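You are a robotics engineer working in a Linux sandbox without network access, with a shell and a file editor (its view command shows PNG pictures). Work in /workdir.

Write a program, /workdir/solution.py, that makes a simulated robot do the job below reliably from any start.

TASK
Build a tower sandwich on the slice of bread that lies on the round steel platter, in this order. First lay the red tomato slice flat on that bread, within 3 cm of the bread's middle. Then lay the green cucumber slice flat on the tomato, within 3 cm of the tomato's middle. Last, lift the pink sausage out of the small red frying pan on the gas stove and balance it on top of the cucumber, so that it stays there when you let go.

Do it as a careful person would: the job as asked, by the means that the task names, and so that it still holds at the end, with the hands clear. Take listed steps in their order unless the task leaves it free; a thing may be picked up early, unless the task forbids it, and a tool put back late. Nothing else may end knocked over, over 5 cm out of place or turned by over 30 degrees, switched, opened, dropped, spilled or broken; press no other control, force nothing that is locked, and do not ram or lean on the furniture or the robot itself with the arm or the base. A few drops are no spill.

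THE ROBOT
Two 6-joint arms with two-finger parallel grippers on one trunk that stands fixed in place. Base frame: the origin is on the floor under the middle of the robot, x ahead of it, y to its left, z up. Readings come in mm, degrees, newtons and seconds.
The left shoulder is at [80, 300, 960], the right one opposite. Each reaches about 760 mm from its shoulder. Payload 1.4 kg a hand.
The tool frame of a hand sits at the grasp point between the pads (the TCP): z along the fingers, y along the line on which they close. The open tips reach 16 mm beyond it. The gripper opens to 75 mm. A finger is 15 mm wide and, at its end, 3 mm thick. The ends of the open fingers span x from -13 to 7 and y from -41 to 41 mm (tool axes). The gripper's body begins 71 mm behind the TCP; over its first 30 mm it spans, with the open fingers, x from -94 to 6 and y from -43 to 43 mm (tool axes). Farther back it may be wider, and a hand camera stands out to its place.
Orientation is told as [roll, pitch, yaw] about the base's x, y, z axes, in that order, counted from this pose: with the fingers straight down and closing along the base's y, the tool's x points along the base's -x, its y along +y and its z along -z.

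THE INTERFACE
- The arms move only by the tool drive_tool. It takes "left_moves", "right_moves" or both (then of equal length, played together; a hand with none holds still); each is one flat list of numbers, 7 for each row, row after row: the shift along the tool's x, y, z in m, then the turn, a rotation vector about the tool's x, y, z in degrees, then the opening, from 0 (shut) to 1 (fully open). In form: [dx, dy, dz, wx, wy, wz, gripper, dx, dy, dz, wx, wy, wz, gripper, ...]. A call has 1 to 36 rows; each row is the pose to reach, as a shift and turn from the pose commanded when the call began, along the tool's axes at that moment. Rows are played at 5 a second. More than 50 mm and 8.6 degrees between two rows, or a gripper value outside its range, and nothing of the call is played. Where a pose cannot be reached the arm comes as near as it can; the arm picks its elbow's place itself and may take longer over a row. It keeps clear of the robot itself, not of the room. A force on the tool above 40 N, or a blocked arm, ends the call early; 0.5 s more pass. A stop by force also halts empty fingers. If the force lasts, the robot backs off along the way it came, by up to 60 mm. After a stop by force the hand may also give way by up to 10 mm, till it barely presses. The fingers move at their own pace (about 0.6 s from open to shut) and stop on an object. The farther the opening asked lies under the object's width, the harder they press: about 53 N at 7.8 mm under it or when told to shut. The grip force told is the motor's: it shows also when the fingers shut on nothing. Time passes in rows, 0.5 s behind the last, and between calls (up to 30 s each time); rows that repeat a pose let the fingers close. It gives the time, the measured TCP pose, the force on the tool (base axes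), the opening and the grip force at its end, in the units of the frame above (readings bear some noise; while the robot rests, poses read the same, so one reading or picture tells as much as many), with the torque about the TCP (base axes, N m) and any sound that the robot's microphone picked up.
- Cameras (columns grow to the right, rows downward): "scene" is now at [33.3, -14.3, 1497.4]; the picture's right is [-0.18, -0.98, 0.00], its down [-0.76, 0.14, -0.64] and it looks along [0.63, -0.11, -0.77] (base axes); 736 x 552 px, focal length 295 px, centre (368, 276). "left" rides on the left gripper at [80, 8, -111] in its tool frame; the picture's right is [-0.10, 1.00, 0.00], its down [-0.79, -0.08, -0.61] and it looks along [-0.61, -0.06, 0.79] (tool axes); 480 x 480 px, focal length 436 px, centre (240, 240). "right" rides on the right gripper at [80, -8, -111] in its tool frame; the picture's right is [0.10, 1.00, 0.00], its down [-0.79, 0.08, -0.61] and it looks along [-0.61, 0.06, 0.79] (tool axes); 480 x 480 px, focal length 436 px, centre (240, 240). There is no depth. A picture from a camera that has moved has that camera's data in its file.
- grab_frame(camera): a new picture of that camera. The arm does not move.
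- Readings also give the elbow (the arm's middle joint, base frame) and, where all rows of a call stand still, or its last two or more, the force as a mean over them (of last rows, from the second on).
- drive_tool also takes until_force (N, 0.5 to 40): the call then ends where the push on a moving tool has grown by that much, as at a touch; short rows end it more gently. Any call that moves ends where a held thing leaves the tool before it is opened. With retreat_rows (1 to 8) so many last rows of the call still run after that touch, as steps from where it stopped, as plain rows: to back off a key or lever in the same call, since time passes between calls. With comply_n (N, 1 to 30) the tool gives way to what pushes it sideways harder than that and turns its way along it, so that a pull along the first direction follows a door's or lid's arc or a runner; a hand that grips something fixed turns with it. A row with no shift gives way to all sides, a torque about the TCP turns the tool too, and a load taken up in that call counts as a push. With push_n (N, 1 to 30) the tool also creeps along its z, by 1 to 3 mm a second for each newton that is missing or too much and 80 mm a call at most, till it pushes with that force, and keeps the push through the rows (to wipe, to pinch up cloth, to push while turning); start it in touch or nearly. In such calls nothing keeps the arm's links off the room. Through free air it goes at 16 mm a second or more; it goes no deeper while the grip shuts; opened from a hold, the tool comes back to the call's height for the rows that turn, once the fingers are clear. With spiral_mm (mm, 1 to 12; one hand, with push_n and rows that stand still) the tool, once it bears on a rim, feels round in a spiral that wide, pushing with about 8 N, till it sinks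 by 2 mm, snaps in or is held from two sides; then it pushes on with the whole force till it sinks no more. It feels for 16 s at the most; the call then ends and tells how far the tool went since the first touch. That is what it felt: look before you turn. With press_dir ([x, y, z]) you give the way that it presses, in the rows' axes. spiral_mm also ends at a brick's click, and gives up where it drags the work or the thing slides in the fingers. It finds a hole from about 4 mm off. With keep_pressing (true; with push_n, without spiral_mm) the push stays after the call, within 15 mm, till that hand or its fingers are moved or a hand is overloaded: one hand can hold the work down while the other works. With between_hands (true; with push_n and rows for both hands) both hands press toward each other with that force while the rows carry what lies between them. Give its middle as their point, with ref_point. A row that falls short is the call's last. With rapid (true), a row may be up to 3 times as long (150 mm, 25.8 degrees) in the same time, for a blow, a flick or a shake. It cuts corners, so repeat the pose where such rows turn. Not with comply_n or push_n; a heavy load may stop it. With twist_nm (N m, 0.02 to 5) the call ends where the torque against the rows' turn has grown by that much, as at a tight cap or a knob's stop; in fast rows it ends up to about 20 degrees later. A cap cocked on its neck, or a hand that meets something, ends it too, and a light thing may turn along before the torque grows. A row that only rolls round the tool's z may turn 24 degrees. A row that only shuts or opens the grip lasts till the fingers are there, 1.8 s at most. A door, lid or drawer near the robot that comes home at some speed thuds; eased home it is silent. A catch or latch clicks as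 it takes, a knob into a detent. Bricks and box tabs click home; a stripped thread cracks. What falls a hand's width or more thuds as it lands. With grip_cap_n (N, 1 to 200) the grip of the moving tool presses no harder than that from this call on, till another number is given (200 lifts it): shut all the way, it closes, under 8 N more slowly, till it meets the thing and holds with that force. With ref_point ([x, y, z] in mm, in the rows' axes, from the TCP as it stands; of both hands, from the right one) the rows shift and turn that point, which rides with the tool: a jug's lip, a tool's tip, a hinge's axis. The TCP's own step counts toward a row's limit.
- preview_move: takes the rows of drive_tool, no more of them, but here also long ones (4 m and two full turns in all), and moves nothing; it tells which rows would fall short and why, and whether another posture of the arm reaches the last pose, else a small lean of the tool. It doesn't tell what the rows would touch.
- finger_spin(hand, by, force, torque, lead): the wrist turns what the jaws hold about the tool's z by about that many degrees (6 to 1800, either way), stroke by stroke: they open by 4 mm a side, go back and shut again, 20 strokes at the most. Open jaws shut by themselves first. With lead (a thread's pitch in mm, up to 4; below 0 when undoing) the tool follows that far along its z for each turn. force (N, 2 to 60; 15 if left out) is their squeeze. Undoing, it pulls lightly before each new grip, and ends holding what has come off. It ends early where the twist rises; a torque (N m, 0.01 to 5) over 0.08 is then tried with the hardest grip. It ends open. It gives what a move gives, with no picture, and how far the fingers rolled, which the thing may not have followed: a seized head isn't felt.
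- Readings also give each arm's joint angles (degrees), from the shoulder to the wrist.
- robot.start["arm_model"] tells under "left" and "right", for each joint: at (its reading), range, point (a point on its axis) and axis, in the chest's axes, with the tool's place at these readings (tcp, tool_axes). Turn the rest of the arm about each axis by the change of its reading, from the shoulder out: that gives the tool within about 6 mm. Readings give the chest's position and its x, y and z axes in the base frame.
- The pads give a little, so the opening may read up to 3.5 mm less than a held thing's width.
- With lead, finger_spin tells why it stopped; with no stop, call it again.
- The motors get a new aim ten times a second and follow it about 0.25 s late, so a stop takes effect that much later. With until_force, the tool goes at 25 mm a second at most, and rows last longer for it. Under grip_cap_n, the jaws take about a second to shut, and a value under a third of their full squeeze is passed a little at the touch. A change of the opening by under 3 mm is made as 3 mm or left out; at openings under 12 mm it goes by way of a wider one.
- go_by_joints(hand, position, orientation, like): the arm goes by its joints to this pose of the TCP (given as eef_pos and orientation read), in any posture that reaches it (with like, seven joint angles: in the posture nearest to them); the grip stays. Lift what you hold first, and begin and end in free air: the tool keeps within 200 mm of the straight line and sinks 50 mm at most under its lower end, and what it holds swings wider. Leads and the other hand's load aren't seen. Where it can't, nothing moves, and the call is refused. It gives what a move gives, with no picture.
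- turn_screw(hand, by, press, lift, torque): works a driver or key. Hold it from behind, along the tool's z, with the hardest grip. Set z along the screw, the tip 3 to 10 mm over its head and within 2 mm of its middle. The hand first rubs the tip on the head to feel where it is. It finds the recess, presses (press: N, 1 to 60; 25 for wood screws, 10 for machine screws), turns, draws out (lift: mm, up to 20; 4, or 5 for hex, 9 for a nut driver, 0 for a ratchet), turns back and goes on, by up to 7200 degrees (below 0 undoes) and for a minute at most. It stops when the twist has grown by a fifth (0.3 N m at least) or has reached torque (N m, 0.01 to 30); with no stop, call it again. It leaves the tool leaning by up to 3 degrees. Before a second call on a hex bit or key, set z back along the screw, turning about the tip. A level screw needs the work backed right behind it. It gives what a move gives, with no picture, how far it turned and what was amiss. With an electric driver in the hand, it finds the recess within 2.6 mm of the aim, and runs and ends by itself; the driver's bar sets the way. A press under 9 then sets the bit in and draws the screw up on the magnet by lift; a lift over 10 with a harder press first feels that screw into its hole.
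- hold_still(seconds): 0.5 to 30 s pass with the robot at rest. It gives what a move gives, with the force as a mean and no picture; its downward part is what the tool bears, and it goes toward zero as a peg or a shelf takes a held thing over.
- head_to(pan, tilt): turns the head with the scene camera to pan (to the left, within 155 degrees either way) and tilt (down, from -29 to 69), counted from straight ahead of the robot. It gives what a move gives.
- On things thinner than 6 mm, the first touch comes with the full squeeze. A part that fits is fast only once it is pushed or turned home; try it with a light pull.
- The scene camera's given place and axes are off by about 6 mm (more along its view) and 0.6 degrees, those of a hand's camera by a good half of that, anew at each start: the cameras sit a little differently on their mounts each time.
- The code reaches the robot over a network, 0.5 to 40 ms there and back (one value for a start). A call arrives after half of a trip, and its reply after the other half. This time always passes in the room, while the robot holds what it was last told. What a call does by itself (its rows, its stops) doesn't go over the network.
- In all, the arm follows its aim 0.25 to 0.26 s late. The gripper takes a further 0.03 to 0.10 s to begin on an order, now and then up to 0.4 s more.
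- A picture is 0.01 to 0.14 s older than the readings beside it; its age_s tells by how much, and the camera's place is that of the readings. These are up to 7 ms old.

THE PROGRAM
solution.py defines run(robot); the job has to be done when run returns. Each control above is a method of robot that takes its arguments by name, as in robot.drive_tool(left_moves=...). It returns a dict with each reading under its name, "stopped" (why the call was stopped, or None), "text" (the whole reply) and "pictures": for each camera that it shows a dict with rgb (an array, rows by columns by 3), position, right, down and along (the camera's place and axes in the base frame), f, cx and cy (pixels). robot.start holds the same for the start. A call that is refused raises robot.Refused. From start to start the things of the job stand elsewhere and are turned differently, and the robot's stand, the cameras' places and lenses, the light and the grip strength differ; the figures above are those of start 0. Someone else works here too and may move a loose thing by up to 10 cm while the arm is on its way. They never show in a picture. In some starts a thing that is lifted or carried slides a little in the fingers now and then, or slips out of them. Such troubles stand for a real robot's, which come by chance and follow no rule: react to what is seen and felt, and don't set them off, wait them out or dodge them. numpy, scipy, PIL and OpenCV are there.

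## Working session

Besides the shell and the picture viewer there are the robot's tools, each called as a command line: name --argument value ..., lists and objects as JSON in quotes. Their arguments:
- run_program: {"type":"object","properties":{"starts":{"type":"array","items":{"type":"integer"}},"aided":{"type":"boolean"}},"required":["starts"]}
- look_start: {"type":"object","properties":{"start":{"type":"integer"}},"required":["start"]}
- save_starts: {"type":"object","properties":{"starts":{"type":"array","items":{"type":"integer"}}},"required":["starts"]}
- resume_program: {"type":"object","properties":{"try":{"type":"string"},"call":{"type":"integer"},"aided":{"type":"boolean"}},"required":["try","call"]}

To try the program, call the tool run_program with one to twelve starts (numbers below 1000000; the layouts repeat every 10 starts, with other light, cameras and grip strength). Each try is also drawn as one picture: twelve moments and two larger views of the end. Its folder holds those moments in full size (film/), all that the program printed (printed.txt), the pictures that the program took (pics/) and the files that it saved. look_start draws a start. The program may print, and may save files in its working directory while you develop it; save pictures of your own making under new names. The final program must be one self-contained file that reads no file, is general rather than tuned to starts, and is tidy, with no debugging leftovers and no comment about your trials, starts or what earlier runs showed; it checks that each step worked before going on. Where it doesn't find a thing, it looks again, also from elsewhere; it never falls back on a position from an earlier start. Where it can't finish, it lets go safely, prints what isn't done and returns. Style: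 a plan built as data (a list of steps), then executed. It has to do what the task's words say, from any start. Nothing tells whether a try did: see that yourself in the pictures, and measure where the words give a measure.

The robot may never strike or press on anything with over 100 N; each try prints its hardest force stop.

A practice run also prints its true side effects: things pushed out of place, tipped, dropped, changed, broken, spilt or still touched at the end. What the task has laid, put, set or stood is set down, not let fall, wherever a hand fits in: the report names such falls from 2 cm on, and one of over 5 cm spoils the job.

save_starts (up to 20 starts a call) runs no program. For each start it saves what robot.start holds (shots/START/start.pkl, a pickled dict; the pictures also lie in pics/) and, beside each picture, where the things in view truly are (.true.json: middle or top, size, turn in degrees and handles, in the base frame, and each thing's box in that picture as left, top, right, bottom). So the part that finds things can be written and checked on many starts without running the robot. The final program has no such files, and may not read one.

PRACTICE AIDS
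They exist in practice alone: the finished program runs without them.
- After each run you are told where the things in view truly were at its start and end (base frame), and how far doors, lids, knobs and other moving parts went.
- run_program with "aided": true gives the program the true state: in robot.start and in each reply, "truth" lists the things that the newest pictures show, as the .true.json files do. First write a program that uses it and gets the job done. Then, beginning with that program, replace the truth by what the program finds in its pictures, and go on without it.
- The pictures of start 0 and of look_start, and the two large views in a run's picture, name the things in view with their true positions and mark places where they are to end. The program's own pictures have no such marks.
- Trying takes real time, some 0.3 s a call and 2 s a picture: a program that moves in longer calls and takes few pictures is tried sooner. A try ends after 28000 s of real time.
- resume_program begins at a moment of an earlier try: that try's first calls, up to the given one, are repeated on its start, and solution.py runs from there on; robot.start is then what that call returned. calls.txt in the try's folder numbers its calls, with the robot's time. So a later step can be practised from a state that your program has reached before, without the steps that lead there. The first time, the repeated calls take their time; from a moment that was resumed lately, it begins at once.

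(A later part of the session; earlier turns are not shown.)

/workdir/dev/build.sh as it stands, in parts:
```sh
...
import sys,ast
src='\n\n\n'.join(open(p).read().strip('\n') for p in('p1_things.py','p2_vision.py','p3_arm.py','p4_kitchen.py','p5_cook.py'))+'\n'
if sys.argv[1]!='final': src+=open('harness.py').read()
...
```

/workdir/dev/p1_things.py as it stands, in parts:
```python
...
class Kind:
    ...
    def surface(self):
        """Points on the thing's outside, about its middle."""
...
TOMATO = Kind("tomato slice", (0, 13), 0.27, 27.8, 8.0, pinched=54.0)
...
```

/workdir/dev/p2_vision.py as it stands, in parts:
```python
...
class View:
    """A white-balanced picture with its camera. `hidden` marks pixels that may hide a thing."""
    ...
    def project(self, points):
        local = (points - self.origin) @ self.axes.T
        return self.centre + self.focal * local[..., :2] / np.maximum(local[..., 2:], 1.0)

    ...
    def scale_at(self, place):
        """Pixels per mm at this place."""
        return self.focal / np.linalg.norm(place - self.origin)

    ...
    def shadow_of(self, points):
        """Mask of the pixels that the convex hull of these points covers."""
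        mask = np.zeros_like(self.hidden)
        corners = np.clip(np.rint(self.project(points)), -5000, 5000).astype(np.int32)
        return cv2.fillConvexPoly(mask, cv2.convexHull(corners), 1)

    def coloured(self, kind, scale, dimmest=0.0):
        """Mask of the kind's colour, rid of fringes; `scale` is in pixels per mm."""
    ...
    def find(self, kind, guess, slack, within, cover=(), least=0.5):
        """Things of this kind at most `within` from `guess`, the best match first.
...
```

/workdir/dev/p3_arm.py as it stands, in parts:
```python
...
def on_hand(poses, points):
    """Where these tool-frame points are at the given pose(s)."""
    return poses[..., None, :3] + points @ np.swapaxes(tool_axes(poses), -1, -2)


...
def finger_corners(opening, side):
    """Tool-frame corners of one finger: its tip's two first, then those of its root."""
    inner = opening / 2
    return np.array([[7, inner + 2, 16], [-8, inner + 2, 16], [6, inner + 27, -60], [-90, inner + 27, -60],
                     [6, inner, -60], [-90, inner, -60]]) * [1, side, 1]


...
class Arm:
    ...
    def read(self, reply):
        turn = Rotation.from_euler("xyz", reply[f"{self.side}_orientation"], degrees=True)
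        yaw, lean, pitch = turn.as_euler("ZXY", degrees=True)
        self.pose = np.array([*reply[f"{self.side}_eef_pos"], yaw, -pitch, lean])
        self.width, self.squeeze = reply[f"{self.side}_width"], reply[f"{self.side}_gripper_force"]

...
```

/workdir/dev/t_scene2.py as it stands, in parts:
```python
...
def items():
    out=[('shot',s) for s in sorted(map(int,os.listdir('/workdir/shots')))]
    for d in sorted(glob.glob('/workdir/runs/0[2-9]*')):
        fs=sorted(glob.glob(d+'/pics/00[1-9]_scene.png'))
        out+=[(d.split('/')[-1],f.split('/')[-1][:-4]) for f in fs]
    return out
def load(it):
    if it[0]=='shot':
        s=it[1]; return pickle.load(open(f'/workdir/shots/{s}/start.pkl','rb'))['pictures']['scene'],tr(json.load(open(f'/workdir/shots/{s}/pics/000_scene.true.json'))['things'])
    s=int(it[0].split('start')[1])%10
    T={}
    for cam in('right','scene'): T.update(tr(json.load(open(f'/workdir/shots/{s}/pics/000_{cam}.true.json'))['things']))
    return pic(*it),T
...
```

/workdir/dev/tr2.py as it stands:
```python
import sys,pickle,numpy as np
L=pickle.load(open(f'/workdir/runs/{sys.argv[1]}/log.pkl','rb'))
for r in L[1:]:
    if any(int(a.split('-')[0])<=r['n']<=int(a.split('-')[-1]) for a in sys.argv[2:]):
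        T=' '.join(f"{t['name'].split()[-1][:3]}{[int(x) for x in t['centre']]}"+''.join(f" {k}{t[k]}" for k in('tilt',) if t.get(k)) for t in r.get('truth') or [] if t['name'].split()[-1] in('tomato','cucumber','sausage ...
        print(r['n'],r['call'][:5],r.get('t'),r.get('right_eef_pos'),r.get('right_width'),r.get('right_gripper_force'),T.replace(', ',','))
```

```bash
cd /workdir; grep  "pic right" runs/046_start481/debug.txt | head -12; cat dev/pics.py; python dev/tr2.py 046_start481 8-32
```

```text
#8 pic right
#10 pic right
#47 pic right
#49 pic right
#87 pic right
#89 pic right
#130 pic right
#132 pic right
#172 pic right
#174 pic right
#200 pic right
#208 pic right
# usage: pics.py run_dir out cols size n1 n2 ...   (call numbers as in debug.txt; a-b = range)
import sys,pickle,numpy as np
from PIL import Image,ImageDraw
def get(run,sel):
    L=pickle.load(open(f'/workdir/runs/{run}/log.pkl','rb'))[1:]; out=[]
    for r in L:
        if r['call']=='grab_frame' and any(a<=r['n']<=b for a,b in sel):
            for c,p in r['pictures'].items(): out.append((f"{run[-9:]} #{r['n']}",p['rgb']))
    return out
def sheet(items,cols,size,out='/workdir/view/a.png'):
    S=Image.new('RGB',(size*cols,size*((len(items)+cols-1)//cols)))
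    for k,(t,a) in enumerate(items):
        im=Image.fromarray(a); im=im.resize((size,size*im.height//im.width)); ImageDraw.Draw(im).text((3,3),t,fill=(255,255,0)); S.paste(im,(k%cols*size,k//cols*size))
    S.save(out)
if __name__=='__main__':
    sel=[(int(x.split('-')[0]),int(x.split('-')[-1])) for x in sys.argv[4:]]
    sheet(get(sys.argv[1],sel),int(sys.argv[2]),int(sys.argv[3]))
8 grab_ None None None None tom[452,-552,804] bre[468,-27,824] cuc[420,-220,817] sau[738,-348,903] bre[719,113,966] bre[719,113,979]
9 drive 28.3 [437.3, -530.5, 855.9] 74.9 0.0 tom[452,-552,804] bre[468,-27,824] cuc[420,-220,817] sau[738,-348,903] bre[719,113,966] bre[719,113,979]
10 grab_ None None None None tom[452,-552,804] bre[468,-27,824] cuc[420,-220,817] sau[738,-348,903] bre[719,113,966] bre[719,113,979]
11 drive 29.3 [443.7, -536.8, 833.7] 74.9 0.0 tom[452,-552,804] bre[468,-27,824] cuc[420,-220,817] sau[738,-348,903] bre[719,113,966] bre[719,113,979]
12 drive 30.1 [445.7, -537.5, 830.4] 74.9 0.1 tom[452,-552,804] bre[468,-27,824] cuc[420,-220,817] sau[738,-348,903] bre[719,113,966] bre[719,113,979]
13 drive 30.8 [446.6, -538.3, 828.3] 74.9 0.0 tom[452,-552,804] bre[468,-27,824] cuc[420,-220,817] sau[738,-348,903] bre[719,113,966] bre[719,113,979]
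14 drive 31.6 [448.4, -539.0, 826.8] 74.9 0.2 tom[452,-552,804] bre[468,-27,824] cuc[420,-220,817] sau[738,-348,903] bre[719,113,966]
15 drive 32.3 [449.8, -540.4, 827.1] 74.9 0.1 tom[452,-552,804] bre[468,-27,824] cuc[420,-220,817] sau[738,-348,903] bre[719,113,966]
16 drive 33.1 [447.1, -538.9, 822.8] 74.9 0.0 tom[452,-552,804] bre[468,-27,824] cuc[420,-220,817] sau[738,-348,903] bre[719,113,966] bre[719,113,979]
17 drive 33.8 [448.0, -539.6, 820.9] 74.9 0.0 tom[452,-552,804] bre[468,-27,824] cuc[420,-220,817] sau[738,-348,903] bre[719,113,966] bre[719,113,979]
18 drive 34.6 [447.0, -539.3, 817.5] 74.9 0.1 tom[452,-552,804] bre[468,-27,824] cuc[420,-220,817] sau[738,-348,903] bre[719,113,966] bre[719,113,979]
19 drive 35.3 [447.4, -539.0, 815.2] 74.9 0.0 tom[452,-552,804] bre[468,-27,824] cuc[420,-220,817] sau[738,-348,903] bre[719,113,966] bre[719,113,979]
20 drive 36.1 [447.4, -539.1, 814.9] 74.9 0.1 tom[452,-552,804] bre[468,-27,824] cuc[420,-220,817] sau[738,-348,903] bre[719,113,966] bre[719,113,979]
21 drive 36.8 [447.3, -539.2, 814.8] 74.9 0.1 tom[452,-552,804] bre[468,-27,824] cuc[420,-220,817] sau[738,-348,903] bre[719,113,966] bre[719,113,979]
22 drive 37.6 [447.1, -539.3, 814.6] 74.9 0.1 tom[452,-552,804] bre[468,-27,824] cuc[420,-220,817] sau[738,-348,903] bre[719,113,966] bre[719,113,979]
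23 drive 38.3 [447.1, -539.1, 814.2] 74.9 0.0 tom[452,-552,804] bre[468,-27,824] cuc[420,-220,817] sau[738,-348,903] bre[719,113,966] bre[719,113,979]
24 drive 39.1 [447.0, -539.1, 814.9] 74.9 0.1 tom[452,-552,804] bre[468,-27,824] cuc[420,-220,817] sau[738,-348,903] bre[719,113,966] bre[719,113,979]
25 drive 39.8 [447.0, -539.1, 814.8] 74.9 0.1 tom[452,-552,804] bre[468,-27,824] cuc[420,-220,817] sau[738,-348,903] bre[719,113,966] bre[719,113,979]
26 drive 41.2 [444.5, -540.0, 814.4] 64.0 0.7 tom[448,-554,804] bre[468,-27,824] cuc[420,-220,817] sau[738,-348,903] bre[719,113,966] bre[719,113,979]
27 drive 42.3 [444.2, -539.9, 814.3] 60.2 0.2 tom[448,-554,804] bre[468,-27,824] cuc[420,-220,817] sau[738,-348,903] bre[719,113,966] bre[719,113,979]
28 drive 43.5 [444.0, -539.9, 814.3] 57.0 0.4 tom[448,-557,804] bre[468,-27,824] cuc[420,-220,817] sau[738,-348,903] bre[719,113,966] bre[719,113,979]
29 drive 44.6 [444.2, -539.9, 814.3] 54.2 0.1 tom[452,-566,804] bre[468,-27,824] cuc[420,-220,817] sau[738,-348,903] bre[719,113,966] bre[719,113,979]
30 drive 45.8 [444.2, -539.9, 814.3] 54.2 0.0 tom[452,-566,804] bre[468,-27,824] cuc[420,-220,817] sau[738,-348,903] bre[719,113,966] bre[719,113,979]
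31 drive 47.0 [444.2, -539.9, 814.3] 54.2 0.1 tom[452,-566,804] bre[468,-27,824] cuc[420,-220,817] sau[738,-348,903] bre[719,113,966] bre[719,113,979]
32 drive 48.1 [444.2, -539.9, 814.3] 54.2 0.1 tom[452,-566,804] bre[468,-27,824] cuc[420,-220,817] sau[738,-348,903] bre[719,113,966] bre[719,113,979]
```

```bash
cd /workdir; python dev/pics.py 046_start481 3 480 8 10 49 89 132 174
```

```text
(no output)
```

View /workdir/view/a.png

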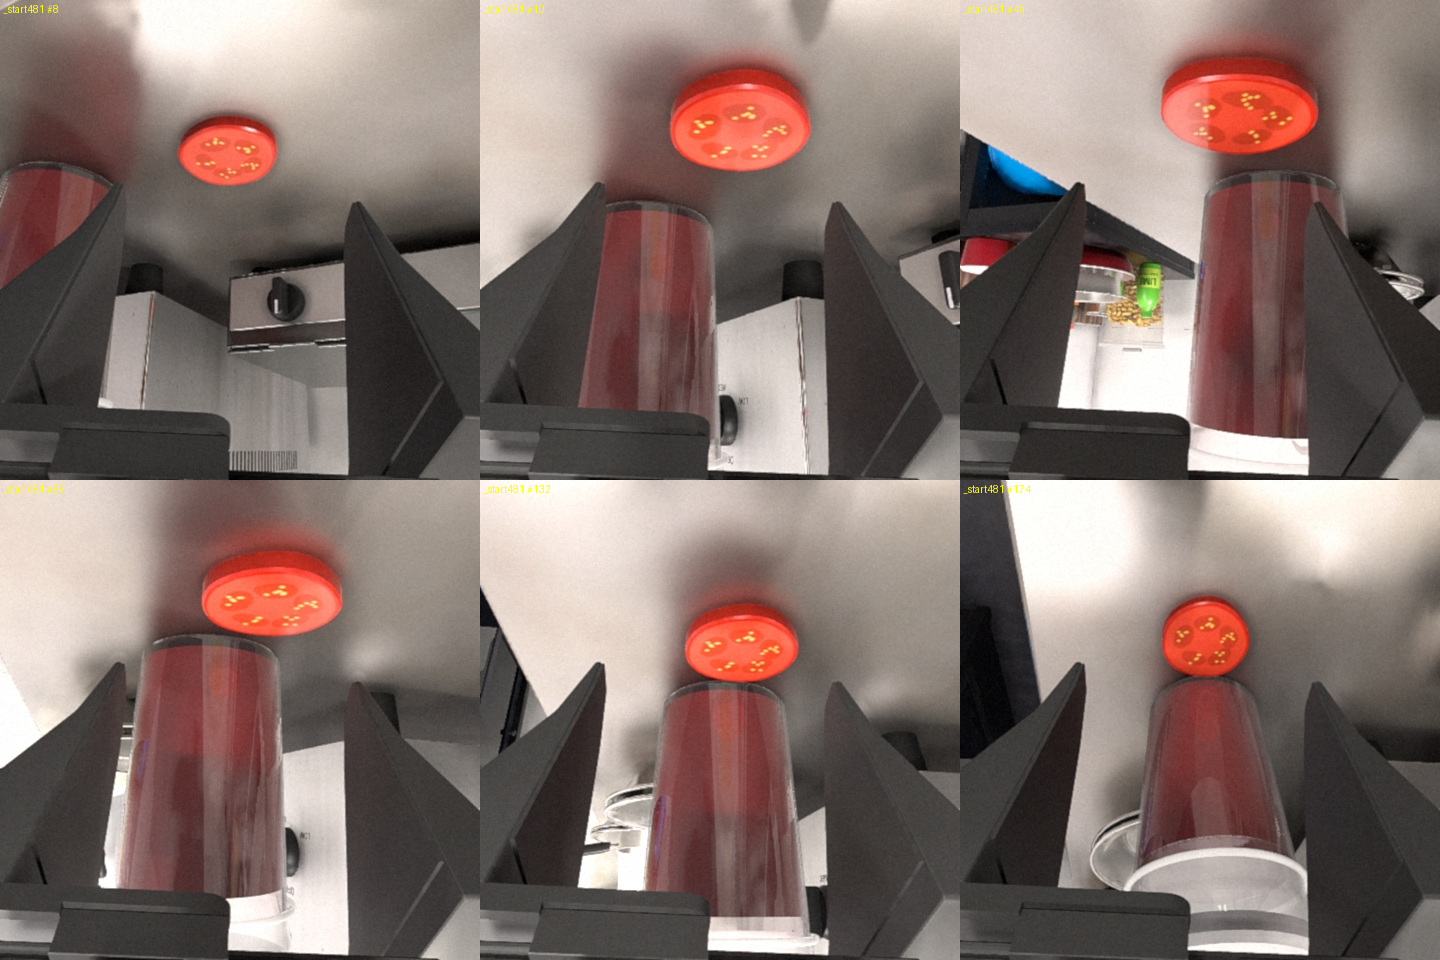

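```bash
cd /workdir/dev; cat base.py | head -30; cat > t_refl.py <<'P'
import sys,pickle,numpy as np,cv2
exec(open('p1_things.py').read()); exec(open('p2_vision.py').read()); exec(open('p3_arm.py').read())
from PIL import Image
np.set_printoptions(suppress=True,precision=1)
run=sys.argv[1]; L=pickle.load(open(f'/workdir/runs/{run}/log.pkl','rb'))[1:]
tiles=[]
for r in L:
    if r['call']=='grab_frame' and r['n'] in map(int,sys.argv[2:]):
        p=r['pictures']['right']; v=View(p); t=np.array([t['centre'] for t in r['truth'] if 'tomato' in t['name']][0])
        f=v.find(TOMATO,t,(15,30),40)
        m=v.coloured(TOMATO,v.scale_at(t)); c=v.project(t).astype(int); 
        im=p['rgb'].copy()
        cs,_=cv2.findContours(m,cv2.RETR_LIST,cv2.CHAIN_APPROX_NONE); cv2.drawContours(im,cs,-1,(0,255,255),1)
        if f:
            s=v.shadow_of(f[0].middle+TOMATO.surface()); cs,_=cv2.findContours(s,cv2.RETR_LIST,cv2.CHAIN_APPROX_NONE); cv2.drawContours(im,cs,-1,(0,0,255),1)
            print(r['n'],f[0].middle-t,f[0].match); c=v.project(f[0].middle).astype(int)
        def crop(a): 
            a=np.pad(a,((100,100),(100,100),(0,0))); return cv2.resize(a[c[1]+10:c[1]+190,c[0]+10:c[0]+190],(360,360),interpolation=cv2.INTER_NEAREST)
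        sat=np.uint8(np.dstack([v.saturation*255]*3).clip(0,255))
        tiles.append(np.vstack([crop(im),crop(sat)]))
Image.fromarray(np.hstack(tiles)).save('/workdir/view/a.png')
P
python t_refl.py 046_start481 10 49 89 132
```

```text
import numpy as np, pickle, time
from scipy.spatial.transform import Rotation as Rot
from scipy.optimize import least_squares
R0 = np.diag([-1.0, 1.0, -1.0])
def rot_of(rpy): return Rot.from_euler('xyz', rpy, degrees=True).as_matrix() @ R0
def rpy_of(R): return Rot.from_matrix(R @ R0.T).as_euler('xyz', degrees=True)
def rv(v): return Rot.from_rotvec(v).as_matrix()
class Kin:
    def __init__(s, start, hand):
        m = start['arm_model'][hand]
        s.idx=[0,1,3,4,5,6]
        s.at=np.array(m['at'])[s.idx]; s.rng=np.array(m['range'])[s.idx]
        C=np.array(start['chest axes']).T; c=np.array(start['chest position'])
        s.pt=np.array(m['point'])[s.idx]@C.T+c; s.ax=np.array(m['axis'])[s.idx]@C.T
        s.ax/=np.linalg.norm(s.ax,axis=1)[:,None]
        s.tcp=C@np.array(m['tcp'])+c; s.R=Rot.from_matrix(C@np.array(m['tool_axes']).T).as_matrix()
    def fk(s,q,full=False):
        R=np.eye(3); t=np.zeros(3); pts=[]; axs=[]
        for p,a,d in zip(s.pt,s.ax,np.radians(np.asarray(q)-s.at)):
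            pts.append(R@p+t); axs.append(R@a)
            Q=rv(a*d); t=t+R@(p-Q@p); R=R@Q
        if full: return R@s.tcp+t,R@s.R,np.array(pts),np.array(axs)
        return R@s.tcp+t,R@s.R
    def ik(s,p,R,q0=None):
        q=np.array(s.at if q0 is None else q0,float)
        for i in range(60):
            P,Q,pts,axs=s.fk(q,True)
            e=np.r_[p-P,200*Rot.from_matrix(R@Q.T).as_rotvec()]
            if np.linalg.norm(e)<0.05: break
            J=np.vstack([np.cross(axs,P-pts).T,200*axs.T])
10 [-4.   8.8  0.8] 0.9166666666666666
49 [4.5 9.6 6.6] 0.8055555555555556
89 [-5.1 15.2  0. ] 0.8611111111111112
132 [-3.4  7.3  3.3] 0.6666666666666666
```

View /workdir/view/a.png

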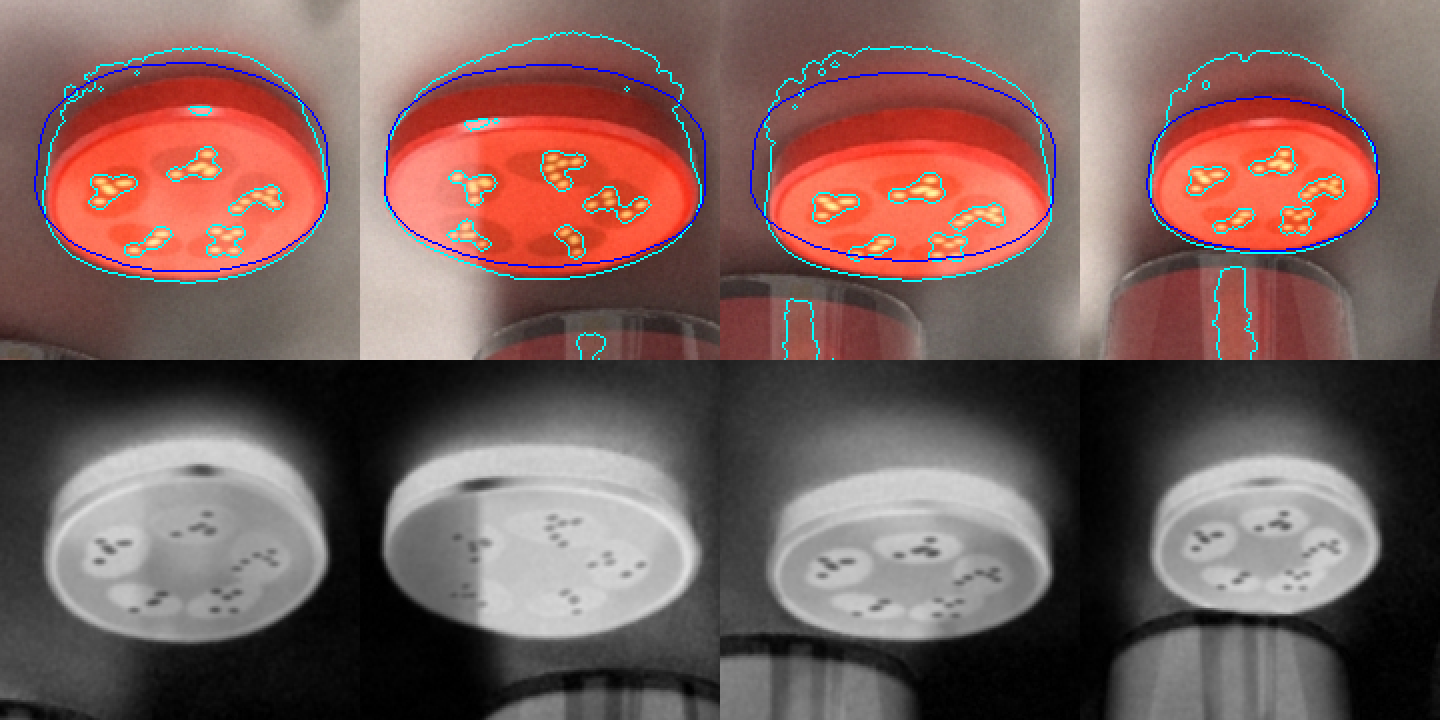

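```bash
cd /workdir/dev; ls ../runs | wc -l; ls ../runs/*/log.pkl | wc -l; du -sh ../runs; nproc; cat > mk_tom.py <<'P'
import pickle,glob,numpy as np
out=[]
for f in sorted(glob.glob('/workdir/runs/*/log.pkl')):
    try: L=pickle.load(open(f,'rb'))
    except Exception as e: continue
    last=None
    for r in L:
        if not isinstance(r,dict): continue
        if r.get('right_eef_pos'): last=r
        if r.get('call')=='grab_frame' and r.get('truth') and last:
            T={t['name']:np.array(t['centre']) for t in r['truth'] if not('bread' in t['name'] and (t['centre'][2]>900 or t['centre'][1]>200))}
            for cam,p in r['pictures'].items():
                t=T.get('slice of tomato')
                if t is None: continue
                held=np.linalg.norm(t-last['right_eef_pos'])<35 and last['right_width']<58
                if held: continue
                out.append(dict(run=f.split('/')[-2],n=r.get('n'),cam=cam,pic=p,T=T,last={k:v for k,v in last.items() if k.startswith(('right_','left_'))}))
print(len(out)); import collections; print(collections.Counter((o['cam'],o['T']['slice of tomato'][2]<820) for o in out))
pickle.dump(out,open('/workdir/sets/tom.pkl','wb'))
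P
python mk_tom.py
```

```text
144
119
5.8G	../runs
2bash: 15018 Killed                     python mk_tom.py
```

```bash
cd /workdir/dev; free -g; cat > mk_tom.py <<'P'
import pickle,glob,numpy as np,os
n=0
fo=open('/workdir/sets/tom.pkl','wb')
for f in sorted(glob.glob('/workdir/runs/*/log.pkl')):
    try: L=pickle.load(open(f,'rb'))
    except Exception as e: continue
    last=None
    for r in L:
        if not isinstance(r,dict): continue
        if r.get('right_eef_pos'): last=r
        if r.get('call')=='grab_frame' and r.get('truth') and last:
            T={t['name']:np.array(t['centre']) for t in r['truth'] if not('bread' in t['name'] and (t['centre'][2]>900 or t['centre'][1]>200))}
            for cam,p in r['pictures'].items():
                t=T.get('slice of tomato')
                if t is None or cam=='scene': continue
                held=np.linalg.norm(t-last['right_eef_pos'])<35 and last['right_width']<58
                if held: continue
                if t[2]<820 and (cam=='left' or np.linalg.norm(t-p['position'])>330): continue
                pickle.dump(dict(run=f.split('/')[-2],n=r.get('n'),cam=cam,pic=p,T=T,last={k:v for k,v in last.items() if k.startswith(('right_','left_'))}),fo); n+=1
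    del L
print(n)
P
python mk_tom.py; ls -la ../sets/tom.pkl; df -h /workdir
```

```text
               total        used        free      shared  buff/cache   available
Mem:               3           0           3           0           0           3
Swap:              0           0           0
2717
-rw-r--r-- 1 agent agent 1884085301 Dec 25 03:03 ../sets/tom.pkl
Filesystem      Size  Used Avail Use% Mounted on
/dev/vda        252G   11G   71G  14% /
```

```bash
cd /workdir/dev; cat > t_tom.py <<'P'
import sys,pickle,numpy as np,cv2
cv2.setNumThreads(1)
exec(open('p1_things.py').read()); exec(open('p2_vision.py').read()); exec(open('p3_arm.py').read())
def items():
    f=open('/workdir/sets/tom.pkl','rb')
    while 1:
        try: yield pickle.load(f)
        except EOFError: return
part=int(sys.argv[1]); res=[]
LV=(0,0.3,0.36,0.42,0.5)
for i,o in enumerate(items()):
    t=o['T']['slice of tomato']
    if i%2!=part or t[2]>820: continue
    v=View(o['pic']); l=o['last']; side=o['cam']
    yaw,lean,pitch=Rotation.from_euler('xyz',l[side+'_orientation'],degrees=True).as_euler('ZXY',degrees=True); pose=np.array([*l[side+'_eef_pos'],yaw,-pitch,lean])
    for s in(-1,1): v.hidden|=v.shadow_of(on_hand(pose,finger_corners(l[side+'_width'],s)))
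    col=View.coloured; row=dict(i=i,run=o['run'],n=o['n'],t=t,pose=pose,dist=np.linalg.norm(t-v.origin),fits={})
    for lv in LV:
        def c(self,kind,scale,dimmest=0.):
            s=self.saturation; self.saturation=s*(s*self.value>lv); m=col(self,kind,scale); self.saturation=s; return m
        View.coloured=c
        f=v.find(TOMATO,t+0.,(15,30),40); View.coloured=col
        row['fits'][lv]=(f[0].middle-t,f[0].match,f[0].merit) if f else None
    res.append(row)
pickle.dump(res,open(f'/tmp/tom{part}.pkl','wb'))
P
export OMP_NUM_THREADS=1 OPENBLAS_NUM_THREADS=1; time (python t_tom.py 0 & python t_tom.py 1; wait); cat > t_tom2.py <<'P'
import pickle,numpy as np
np.set_printoptions(suppress=True,precision=1,linewidth=200)
R=pickle.load(open('/tmp/tom0.pkl','rb'))+pickle.load(open('/tmp/tom1.pkl','rb')); R.sort(key=lambda r:r['i'])
print(len(R))
def al(r,e): y=np.radians(r['pose'][3]); return np.array([e[0]*np.cos(y)+e[1]*np.sin(y),-e[0]*np.sin(y)+e[1]*np.cos(y),e[2]])
for lv in R[0]['fits']:
    E=np.array([[*al(r,r['fits'][lv][0]),*r['fits'][lv][1:]] for r in R if r['fits'][lv] and r['dist']<205])
    print(lv,len(E),sum(r['fits'][lv] is None for r in R),'mean',E.mean(0)[:3],'sd',E.std(0)[:3],'match<.95',(E[:,3]<.95).sum(), 'merit',np.quantile(E[:,4],[0,.05,.5]).round(2).tolist())
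for r in R:
    F=r['fits']; P=np.array([f[0] for f in F.values() if f])
    if len(P) and (np.ptp(P,axis=0).max()>3.0):
        print(r['run'],r['n'],int(r['dist']),'tilt',int(r['pose'][4]),' | '.join(f"{al(r,f[0])} {f[1]:.2f} {f[2]:.2f}" if f else '-' for f in F.values()))
P
python t_tom2.py | cut -c1-220 | head -70
```

```text
343
0 176 5 mean [ 0.2 -1.6  2.2] sd [4.4 5.4 5.8] match<.95 63 merit [0.56, 0.67, 0.88]
0.3 176 8 mean [ 2.8 -1.4 -0.3] sd [4.4 5.4 6. ] match<.95 59 merit [0.41, 0.67, 0.86]
0.36 176 16 mean [ 4.1 -1.2 -1.6] sd [4.6 5.4 6. ] match<.95 80 merit [0.23, 0.54, 0.78]
0.42 166 50 mean [ 6.  -0.9 -3.5] sd [5.1 5.4 6.6] match<.95 115 merit [0.18, 0.34, 0.62]
0.5 91 197 mean [ 7.3 -1.1 -5.3] sd [6.3 5.8 6.3] match<.95 78 merit [0.13, 0.22, 0.47]
007_start0 17 215 tilt 6 [-2.4  3.6 -5.8] 1.00 0.91 | [-0.2  3.5 -8.4] 1.00 0.90 | [  1.1   3.5 -10. ] 1.00 0.89 | [  3.2   3.4 -12.5] 0.94 0.67 | -
007_start0 19 175 tilt 5 [-1.5  3.9 -4.8] 1.00 0.91 | [ 0.4  3.8 -7. ] 1.00 0.87 | [ 1.4  3.9 -8.2] 0.97 0.72 | [  3.    3.8 -10. ] 0.86 0.52 | [  5.9   4.5 -14.9] 0.58 0.22
007_start0 30 146 tilt 7 [-0.4  3.5 -5.5] 0.97 0.88 | [ 2.   3.6 -8. ] 0.94 0.78 | [ 3.   3.8 -8.7] 0.81 0.57 | [  6.7   4.6 -13.8] 0.67 0.40 | -
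007_start2 7 225 tilt 0 [-1.5 -4.3  3.7] 0.94 0.76 | [ 1.9 -4.8 -1.9] 0.92 0.60 | - | - | -
007_start2 9 179 tilt 0 [-1.9 -6.7  5.2] 1.00 0.88 | [ 0.1 -6.4  2. ] 1.00 0.87 | [ 1.  -6.1 -0.2] 1.00 0.84 | [ 1.8 -5.8 -1.9] 0.86 0.67 | [ 3.1 -5.8 -3.6] 0.67 0.47
007_start2 21 148 tilt 0 [-2.  -6.2  3.2] 1.00 0.89 | [-0.  -6.1  1.2] 1.00 0.89 | [ 0.9 -5.9  0.2] 1.00 0.87 | [ 1.8 -5.9 -0.7] 0.94 0.78 | [ 4.8 -5.3 -6.1] 0.56 0.28
008_start0 17 217 tilt 8 [-1.8  3.2 -6. ] 1.00 0.90 | [ 0.9  3.  -8.9] 1.00 0.90 | [  2.5   2.9 -10.5] 1.00 0.90 | [  5.8   3.  -14.3] 0.97 0.70 | -
008_start0 19 174 tilt 9 [-1.   3.9 -5.2] 1.00 0.91 | [ 1.   4.  -7.2] 1.00 0.88 | [ 2.   4.  -8.1] 0.97 0.71 | [  3.8   4.  -10.2] 0.86 0.47 | -
008_start0 28 145 tilt 9 [-0.6  3.9 -6.1] 0.86 0.76 | [ 2.1  3.9 -8.7] 1.00 0.88 | [ 2.7  4.1 -9.1] 0.89 0.69 | [  4.9   4.3 -11.3] 0.75 0.48 | [  9.2   5.6 -16.8] 0.53 0.27
008_start2 7 225 tilt 0 [-1.1 -4.2  2.9] 0.94 0.76 | [ 2.6 -4.7 -3.1] 0.92 0.59 | - | - | -
008_start2 9 180 tilt 0 [-2.  -6.7  5. ] 1.00 0.87 | [ 0.2 -6.4  1.3] 1.00 0.87 | [ 1.3 -6.  -1.3] 1.00 0.84 | [ 2.2 -5.7 -3.1] 0.83 0.65 | [ 4.  -5.2 -6.7] 0.78 0.56
008_start2 20 147 tilt 1 [-1.5 -6.4  2.4] 1.00 0.89 | [ 0.7 -6.2  0.2] 1.00 0.88 | [ 1.5 -6.  -0.7] 1.00 0.86 | [ 2.5 -6.1 -2. ] 0.94 0.75 | [ 5.8 -5.1 -8. ] 0.50 0.22
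008_start7 7 223 tilt 15 [-0.6 -2.   7.2] 1.00 0.90 | [ 3.8 -2.1  3.7] 0.94 0.82 | [ 5.6 -2.2  2.7] 1.00 0.84 | [11.5 -2.8 -2.4] 1.00 0.71 | -
008_start7 9 180 tilt 17 [-1.3 -4.6  5.3] 1.00 0.91 | [ 1.3 -4.5  3.5] 1.00 0.86 | [ 2.5 -4.5  2.9] 0.92 0.72 | [ 3.4 -4.6  2.5] 0.94 0.67 | -
008_start7 21 149 tilt 18 [-2.4 -5.   1.3] 0.94 0.85 | [ 1.8 -5.  -0.8] 0.81 0.55 | [ 5.4 -4.  -5.2] 0.58 0.34 | [ 7.  -4.3 -4.6] 0.61 0.30 | -
009_start0 15 216 tilt 10 [-1.7  3.3 -6.1] 1.00 0.91 | [ 1.3  3.2 -9.3] 1.00 0.89 | [  3.    3.1 -10.7] 1.00 0.89 | [  6.    3.2 -14.1] 0.97 0.71 | -
009_start0 17 172 tilt 15 [-0.8  3.8 -6.2] 1.00 0.91 | [ 1.2  3.9 -8. ] 0.97 0.87 | [ 2.4  3.9 -8.7] 0.97 0.86 | [ 4.1  3.8 -9.8] 1.00 0.72 | -
009_start0 25 145 tilt 15 [ 0.   4.1 -6.9] 0.86 0.75 | [ 3.4  4.1 -9.5] 0.97 0.86 | [  4.5   4.2 -10.7] 0.89 0.71 | [  5.6   4.5 -11.2] 0.81 0.55 | [ 17.9   9.3 -29.5] 0.67 0.35
009_start2 7 227 tilt 9 [-2.7 -4.7  6.3] 1.00 0.91 | [ 0.5 -5.   3.1] 1.00 0.87 | [ 1.9 -5.1  2. ] 0.94 0.67 | [ 5.4 -5.6 -0.3] 0.72 0.32 | -
009_start2 9 180 tilt 0 [-2.3 -6.8  5.3] 1.00 0.88 | [-0.3 -6.6  1.9] 0.94 0.82 | [ 1.  -6.1 -1.2] 0.94 0.78 | [ 2.  -5.7 -3.6] 0.83 0.65 | [ 3.7 -5.3 -7.1] 0.75 0.55
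009_start2 20 148 tilt 0 [-1.4 -6.5  2.3] 1.00 0.90 | [ 0.8 -6.2 -0. ] 1.00 0.88 | [ 1.7 -6.2 -0.9] 1.00 0.86 | [ 2.6 -6.2 -2. ] 0.94 0.76 | -
009_start4 7 219 tilt 10 [2.9 0.9 8.4] 1.00 0.91 | [6.1 0.9 5.4] 1.00 0.80 | [10.8  0.8  0.8] 0.78 0.40 | - | -
009_start4 9 175 tilt 20 [ 1.2 -3.   9.3] 1.00 0.92 | [ 3.6 -2.9  7.5] 0.97 0.87 | [ 4.5 -2.9  7.4] 0.97 0.70 | [ 6.1 -3.4  7. ] 0.92 0.48 | -
009_start4 24 147 tilt 22 [-0.6 -1.3  7.1] 0.86 0.76 | [ 3.3 -1.2  5.5] 0.94 0.78 | [ 6.2 -1.6  3.2] 0.92 0.56 | - | -
009_start7 7 222 tilt 10 [-1.3 -1.1  7.8] 1.00 0.91 | [ 2.3 -1.1  4.1] 1.00 0.89 | [ 7.8 -1.7  0.9] 0.83 0.47 | - | -
009_start7 9 181 tilt 18 [-1.7 -6.4  5.6] 0.94 0.86 | [ 0.6 -6.4  4. ] 1.00 0.89 | [ 1.8 -6.5  3. ] 0.92 0.76 | [ 2.7 -6.5  2.6] 1.00 0.75 | -
009_start7 20 150 tilt 18 [-2.8 -4.6  1.7] 0.92 0.82 | [ 1.8 -4.4 -0.7] 0.83 0.58 | [ 3.2 -4.  -1.8] 0.81 0.51 | [ 7.  -3.5 -4.6] 0.64 0.34 | -
009_start8 7 216 tilt -4 [ 1.2 -4.8  5.8] 1.00 0.88 | [ 2.2 -4.8  2. ] 1.00 0.87 | [ 2.7 -4.8  0.1] 1.00 0.87 | [ 3.3 -4.8 -1.4] 0.97 0.82 | [ 3.9 -4.6 -5.1] 0.78 0.49
009_start8 9 178 tilt 0 [-3.2 -6.2  5.4] 1.00 0.89 | [-1.7 -6.   2.3] 1.00 0.88 | [-1.1 -5.9  1.3] 1.00 0.88 | [-0.4 -5.9  0.1] 1.00 0.86 | [ 1.  -5.5 -2.6] 0.92 0.51
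009_start8 20 148 tilt 0 [-4.4 -7.   0.7] 1.00 0.89 | [-1.5 -7.4 -6.5] 0.72 0.50 | [-0.5 -6.9 -6.4] 0.61 0.35 | [ 1.  -6.7 -8. ] 0.53 0.26 | -
014_start0 18 217 tilt 10 [-1.6  5.7 -6.1] 1.00 0.90 | [ 1.4  5.8 -9.3] 1.00 0.88 | [  3.4   5.8 -11.2] 1.00 0.88 | [  6.1   6.1 -14.4] 0.94 0.66 | -
014_start0 20 175 tilt 15 [-0.2  5.8 -5.7] 1.00 0.91 | [ 1.9  5.9 -7.7] 0.97 0.87 | [ 3.1  6.1 -8.3] 0.94 0.83 | [ 4.8  5.9 -9.7] 1.00 0.67 | -
014_start0 62 218 tilt 10 [-1.9  6.1 -5.7] 1.00 0.90 | [ 0.9  6.3 -9. ] 1.00 0.88 | [  2.9   6.5 -10.8] 1.00 0.88 | [  4.9   6.6 -13. ] 1.00 0.78 | -
014_start0 64 178 tilt 14 [-3.6  3.2 -4. ] 1.00 0.77 | [-1.7  3.4 -4.9] 1.00 0.74 | [-0.6  3.5 -6.1] 1.00 0.69 | [ 2.   3.2 -8.5] 0.86 0.52 | [ 10.6   2.1 -16.4] 0.75 0.36
014_start2 8 226 tilt 9 [-2.9 -4.8  6.1] 1.00 0.91 | [ 0.  -4.9  3.1] 1.00 0.89 | [ 1.7 -4.9  1.5] 0.94 0.71 | [ 4.3 -5.  -0. ] 0.72 0.34 | -
014_start2 10 186 tilt 0 [-2.4 -7.1  5.8] 1.00 0.87 | [-0.4 -6.8  2.5] 0.97 0.83 | [ 0.4 -6.6  0.8] 0.94 0.76 | [ 1.  -6.6  0.3] 0.78 0.57 | [ 2.4 -6.3 -2.5] 0.69 0.47
014_start2 35 227 tilt 9 [-2.6 -5.   6. ] 1.00 0.89 | [ 0.  -5.2  3.3] 1.00 0.82 | [ 1.1 -5.2  2.3] 0.94 0.62 | [ 4.1 -5.2  0.4] 0.69 0.27 | -
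014_start2 37 187 tilt 0 [-2.6 -5.3  5.2] 1.00 0.90 | [-0.5 -5.1  1.8] 1.00 0.87 | [ 0.5 -5.   0.6] 0.94 0.78 | [ 1.1 -4.9 -0.4] 0.89 0.70 | [ 1.9 -4.9 -1.8] 0.83 0.60
014_start4 8 222 tilt 10 [2.5 0.3 9.1] 1.00 0.91 | [5.2 0.4 6.3] 1.00 0.79 | [7.4 0.4 4.8] 0.83 0.42 | - | -
014_start4 10 178 tilt 20 [ 0.7 -2.3  9.8] 1.00 0.92 | [ 3.2 -2.2  8. ] 1.00 0.89 | [ 4.1 -2.1  7.3] 0.97 0.68 | [ 6.4 -2.4  7. ] 0.81 0.37 | -
014_start4 38 219 tilt 10 [1.8 0.7 9.3] 1.00 0.91 | [4.1 0.8 7. ] 1.00 0.78 | [5.2 0.9 5.8] 0.94 0.53 | [16.8  1.1 -4. ] 0.58 0.19 | -
014_start4 40 180 tilt 20 [-4.6 -3.8 11.8] 1.00 0.91 | [-0.6 -3.5  9.4] 0.83 0.74 | [ 1.1 -3.4  7.9] 1.00 0.81 | [10.8 -1.1 -2.6] 0.81 0.45 | -
014_start7 8 222 tilt 10 [-1.8 -1.5  7.5] 1.00 0.91 | [ 1.4 -1.3  4.1] 0.97 0.86 | [ 3.3 -1.2  2.4] 1.00 0.75 | [14.2 -1.8 -7.7] 0.58 0.20 | -
014_start7 10 185 tilt 18 [-1.2 -6.   5.8] 1.00 0.91 | [ 1.6 -6.   3.5] 0.97 0.85 | [ 2.9 -6.   2.8] 0.97 0.80 | [ 3.7 -6.1  2. ] 1.00 0.53 | -
014_start8 8 215 tilt 0 [-0.1 -6.6  7.8] 1.00 0.89 | [ 1.4 -6.3  3.9] 1.00 0.88 | [ 2.  -6.3  2.4] 1.00 0.88 | [ 2.6 -6.1  0.7] 1.00 0.88 | [ 3.9 -6.  -1.8] 0.97 0.70
014_start8 10 187 tilt 0 [-2.4 -6.7  5.2] 1.00 0.89 | [-0.5 -6.5  1.7] 1.00 0.88 | [ 0.2 -6.3  0.3] 1.00 0.88 | [ 1.3 -6.2 -1.5] 1.00 0.77 | -
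014_start8 33 244 tilt 0 [ 3.5 -4.5  6.6] 1.00 0.85 | [ 5.4 -4.5  2.5] 1.00 0.84 | [ 6.  -4.5  0.8] 1.00 0.84 | [ 7.  -4.2 -1.9] 0.97 0.81 | [ 8.6 -4.  -5.8] 0.94 0.70
014_start8 35 182 tilt 0 [ 3.8 -4.9  4.3] 1.00 0.88 | [ 6.  -4.8  0.9] 0.97 0.85 | [ 6.9 -4.8 -0.9] 0.97 0.83 | [ 8.2 -4.6 -3.6] 0.94 0.57 | -
020_start0 20 217 tilt 10 [-2.   5.6 -5.3] 1.00 0.90 | [ 0.9  5.8 -8.6] 1.00 0.89 | [  3.    5.9 -10.6] 1.00 0.88 | [  5.1   5.9 -12.7] 1.00 0.75 | -
020_start0 22 178 tilt 9 [-1.5  5.6 -5.1] 1.00 0.91 | [ 0.3  5.7 -6.9] 1.00 0.90 | [ 1.2  5.8 -7.6] 0.97 0.82 | [ 2.3  5.9 -8.6] 1.00 0.71 | [  5.5   6.5 -12.8] 0.81 0.34
020_start1 8 212 tilt 29 [-6.2  1.2 -7.8] 0.97 0.85 | [-2.3  1.5 -9.8] 0.94 0.81 | [ -1.3   1.5 -10.5] 0.92 0.77 | [ -0.6   1.4 -11. ] 0.89 0.73 | [  2.    1.6 -11.4] 0.94 0.77
020_start1 10 181 tilt 15 [-3.2 -3.  -4.4] 0.94 0.84 | [-0.2 -2.7 -7.5] 0.97 0.86 | [ 0.8 -2.5 -8.5] 0.94 0.81 | [ 2.7 -2.4 -9.7] 0.89 0.66 | [  6.   -2.2 -12.4] 0.89 0.45
020_start3 8 286 tilt 9 [-3.9 -2.3  3.2] 1.00 0.90 | [ 0.6 -2.5 -1.6] 1.00 0.88 | [ 2.3 -2.6 -3.2] 1.00 0.88 | [ 4.8 -2.8 -6. ] 1.00 0.87 | [  9.9  -2.7 -11.3] 0.97 0.55
020_start3 10 186 tilt 1 [-4.5 -2.2  4.4] 1.00 0.89 | [-2.5 -2.1  1.2] 1.00 0.88 | [-1.9 -2.1  0.2] 0.97 0.81 | [-1.1 -2.  -1.3] 0.94 0.76 | [ 0.1 -1.7 -4.3] 0.83 0.62
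020_start4 8 221 tilt 10 [2.6 0.2 9. ] 1.00 0.91 | [5.2 0.3 6.2] 1.00 0.79 | [7.5 0.3 4.9] 0.83 0.42 | - | -
020_start4 10 178 tilt 20 [ 0.6 -2.7  9.9] 1.00 0.92 | [ 2.9 -2.5  8.2] 1.00 0.89 | [ 4.1 -2.5  7.2] 0.97 0.68 | [ 6.5 -2.8  6.3] 0.89 0.41 | -
020_start4 41 218 tilt 10 [2.  1.1 9. ] 1.00 0.91 | [4.2 1.2 6.9] 1.00 0.78 | [6.2 1.5 4.8] 0.92 0.53 | - | -
020_start4 43 177 tilt 20 [ 0.8 -2.   9.7] 1.00 0.92 | [ 3.2 -1.9  8.1] 1.00 0.90 | [ 4.3 -1.9  7.3] 1.00 0.72 | [ 5.9 -2.1  7.7] 0.78 0.36 | -
020_start4 75 217 tilt 10 [1.5 1.7 8.9] 1.00 0.91 | [4.6 2.  5.7] 1.00 0.89 | [5.9 2.1 4.5] 1.00 0.81 | [ 9.9  2.7 -0.1] 0.75 0.42 | -
020_start4 77 179 tilt 20 [ 0.5 -0.8  9.1] 1.00 0.92 | [ 3.4 -0.7  7. ] 0.97 0.86 | [ 4.4 -0.6  6.4] 0.97 0.82 | [ 5.7 -0.6  5.8] 1.00 0.71 | -
020_start5 10 212 tilt 10 [ -3.2 -12.3   6.7] 1.00 0.87 | [ -0.4 -12.5   3.1] 0.97 0.81 | [  1.5 -12.4   0.4] 0.94 0.70 | [  5.3 -12.2  -5.6] 0.78 0.48 | [  7.  -12.3  -9.2] 0.67 0.28
020_start5 12 180 tilt 15 [10.8 -6.   4.2] 0.83 0.56 | [13.1 -5.9  2.3] 1.00 0.63 | [13.8 -5.8  1.6] 0.94 0.48 | [15.1 -5.8  0.4] 0.89 0.37 | [16.8 -5.7 -0.2] 0.81 0.23
020_start6 8 218 tilt 9 [1.6 0.7 7.2] 1.00 0.89 | [3.6 0.9 5.3] 0.92 0.76 | [4.8 1.1 3.8] 0.89 0.59 | [6.4 1.1 2.3] 0.75 0.34 | -
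020_start6 10 184 tilt 9 [0.2 1.5 5.8] 0.92 0.82 | [2.4 1.9 3.7] 0.94 0.83 | [4.  2.2 1.4] 0.86 0.63 | [ 6.5  2.9 -1.9] 0.92 0.51 | [ 8.1  2.8 -4.3] 0.61 0.21
real	0m23.779s
user	0m45.491s
sys	0m0.432s
Traceback (most recent call last):
  File "/workdir/dev/t_tom2.py", line 12, in <module>
    print(r['run'],r['n'],int(r['dist']),'tilt',int(r['pose'][4]),' | '.join(f"{al(r,f[0])} {f[1]:.2f} {f[2]:.2f}" if f else '-' for f in F.values()))
    ~~~~~^^^^^^^^^^^^^^^^^^^^^^^^^^^^^^^^^^^^^^^^^^^^^^^^^^^^^^^^^^^^^^^^^^^^^^^^^^^^^^^^^^^^^^^^^^^^^^^^^^^^^^^^^^^^^^^^^^^^^^^^^^^^^^^^^^^^^^^^^^^^^
BrokenPipeError: [Errno 32] Broken pipe
```

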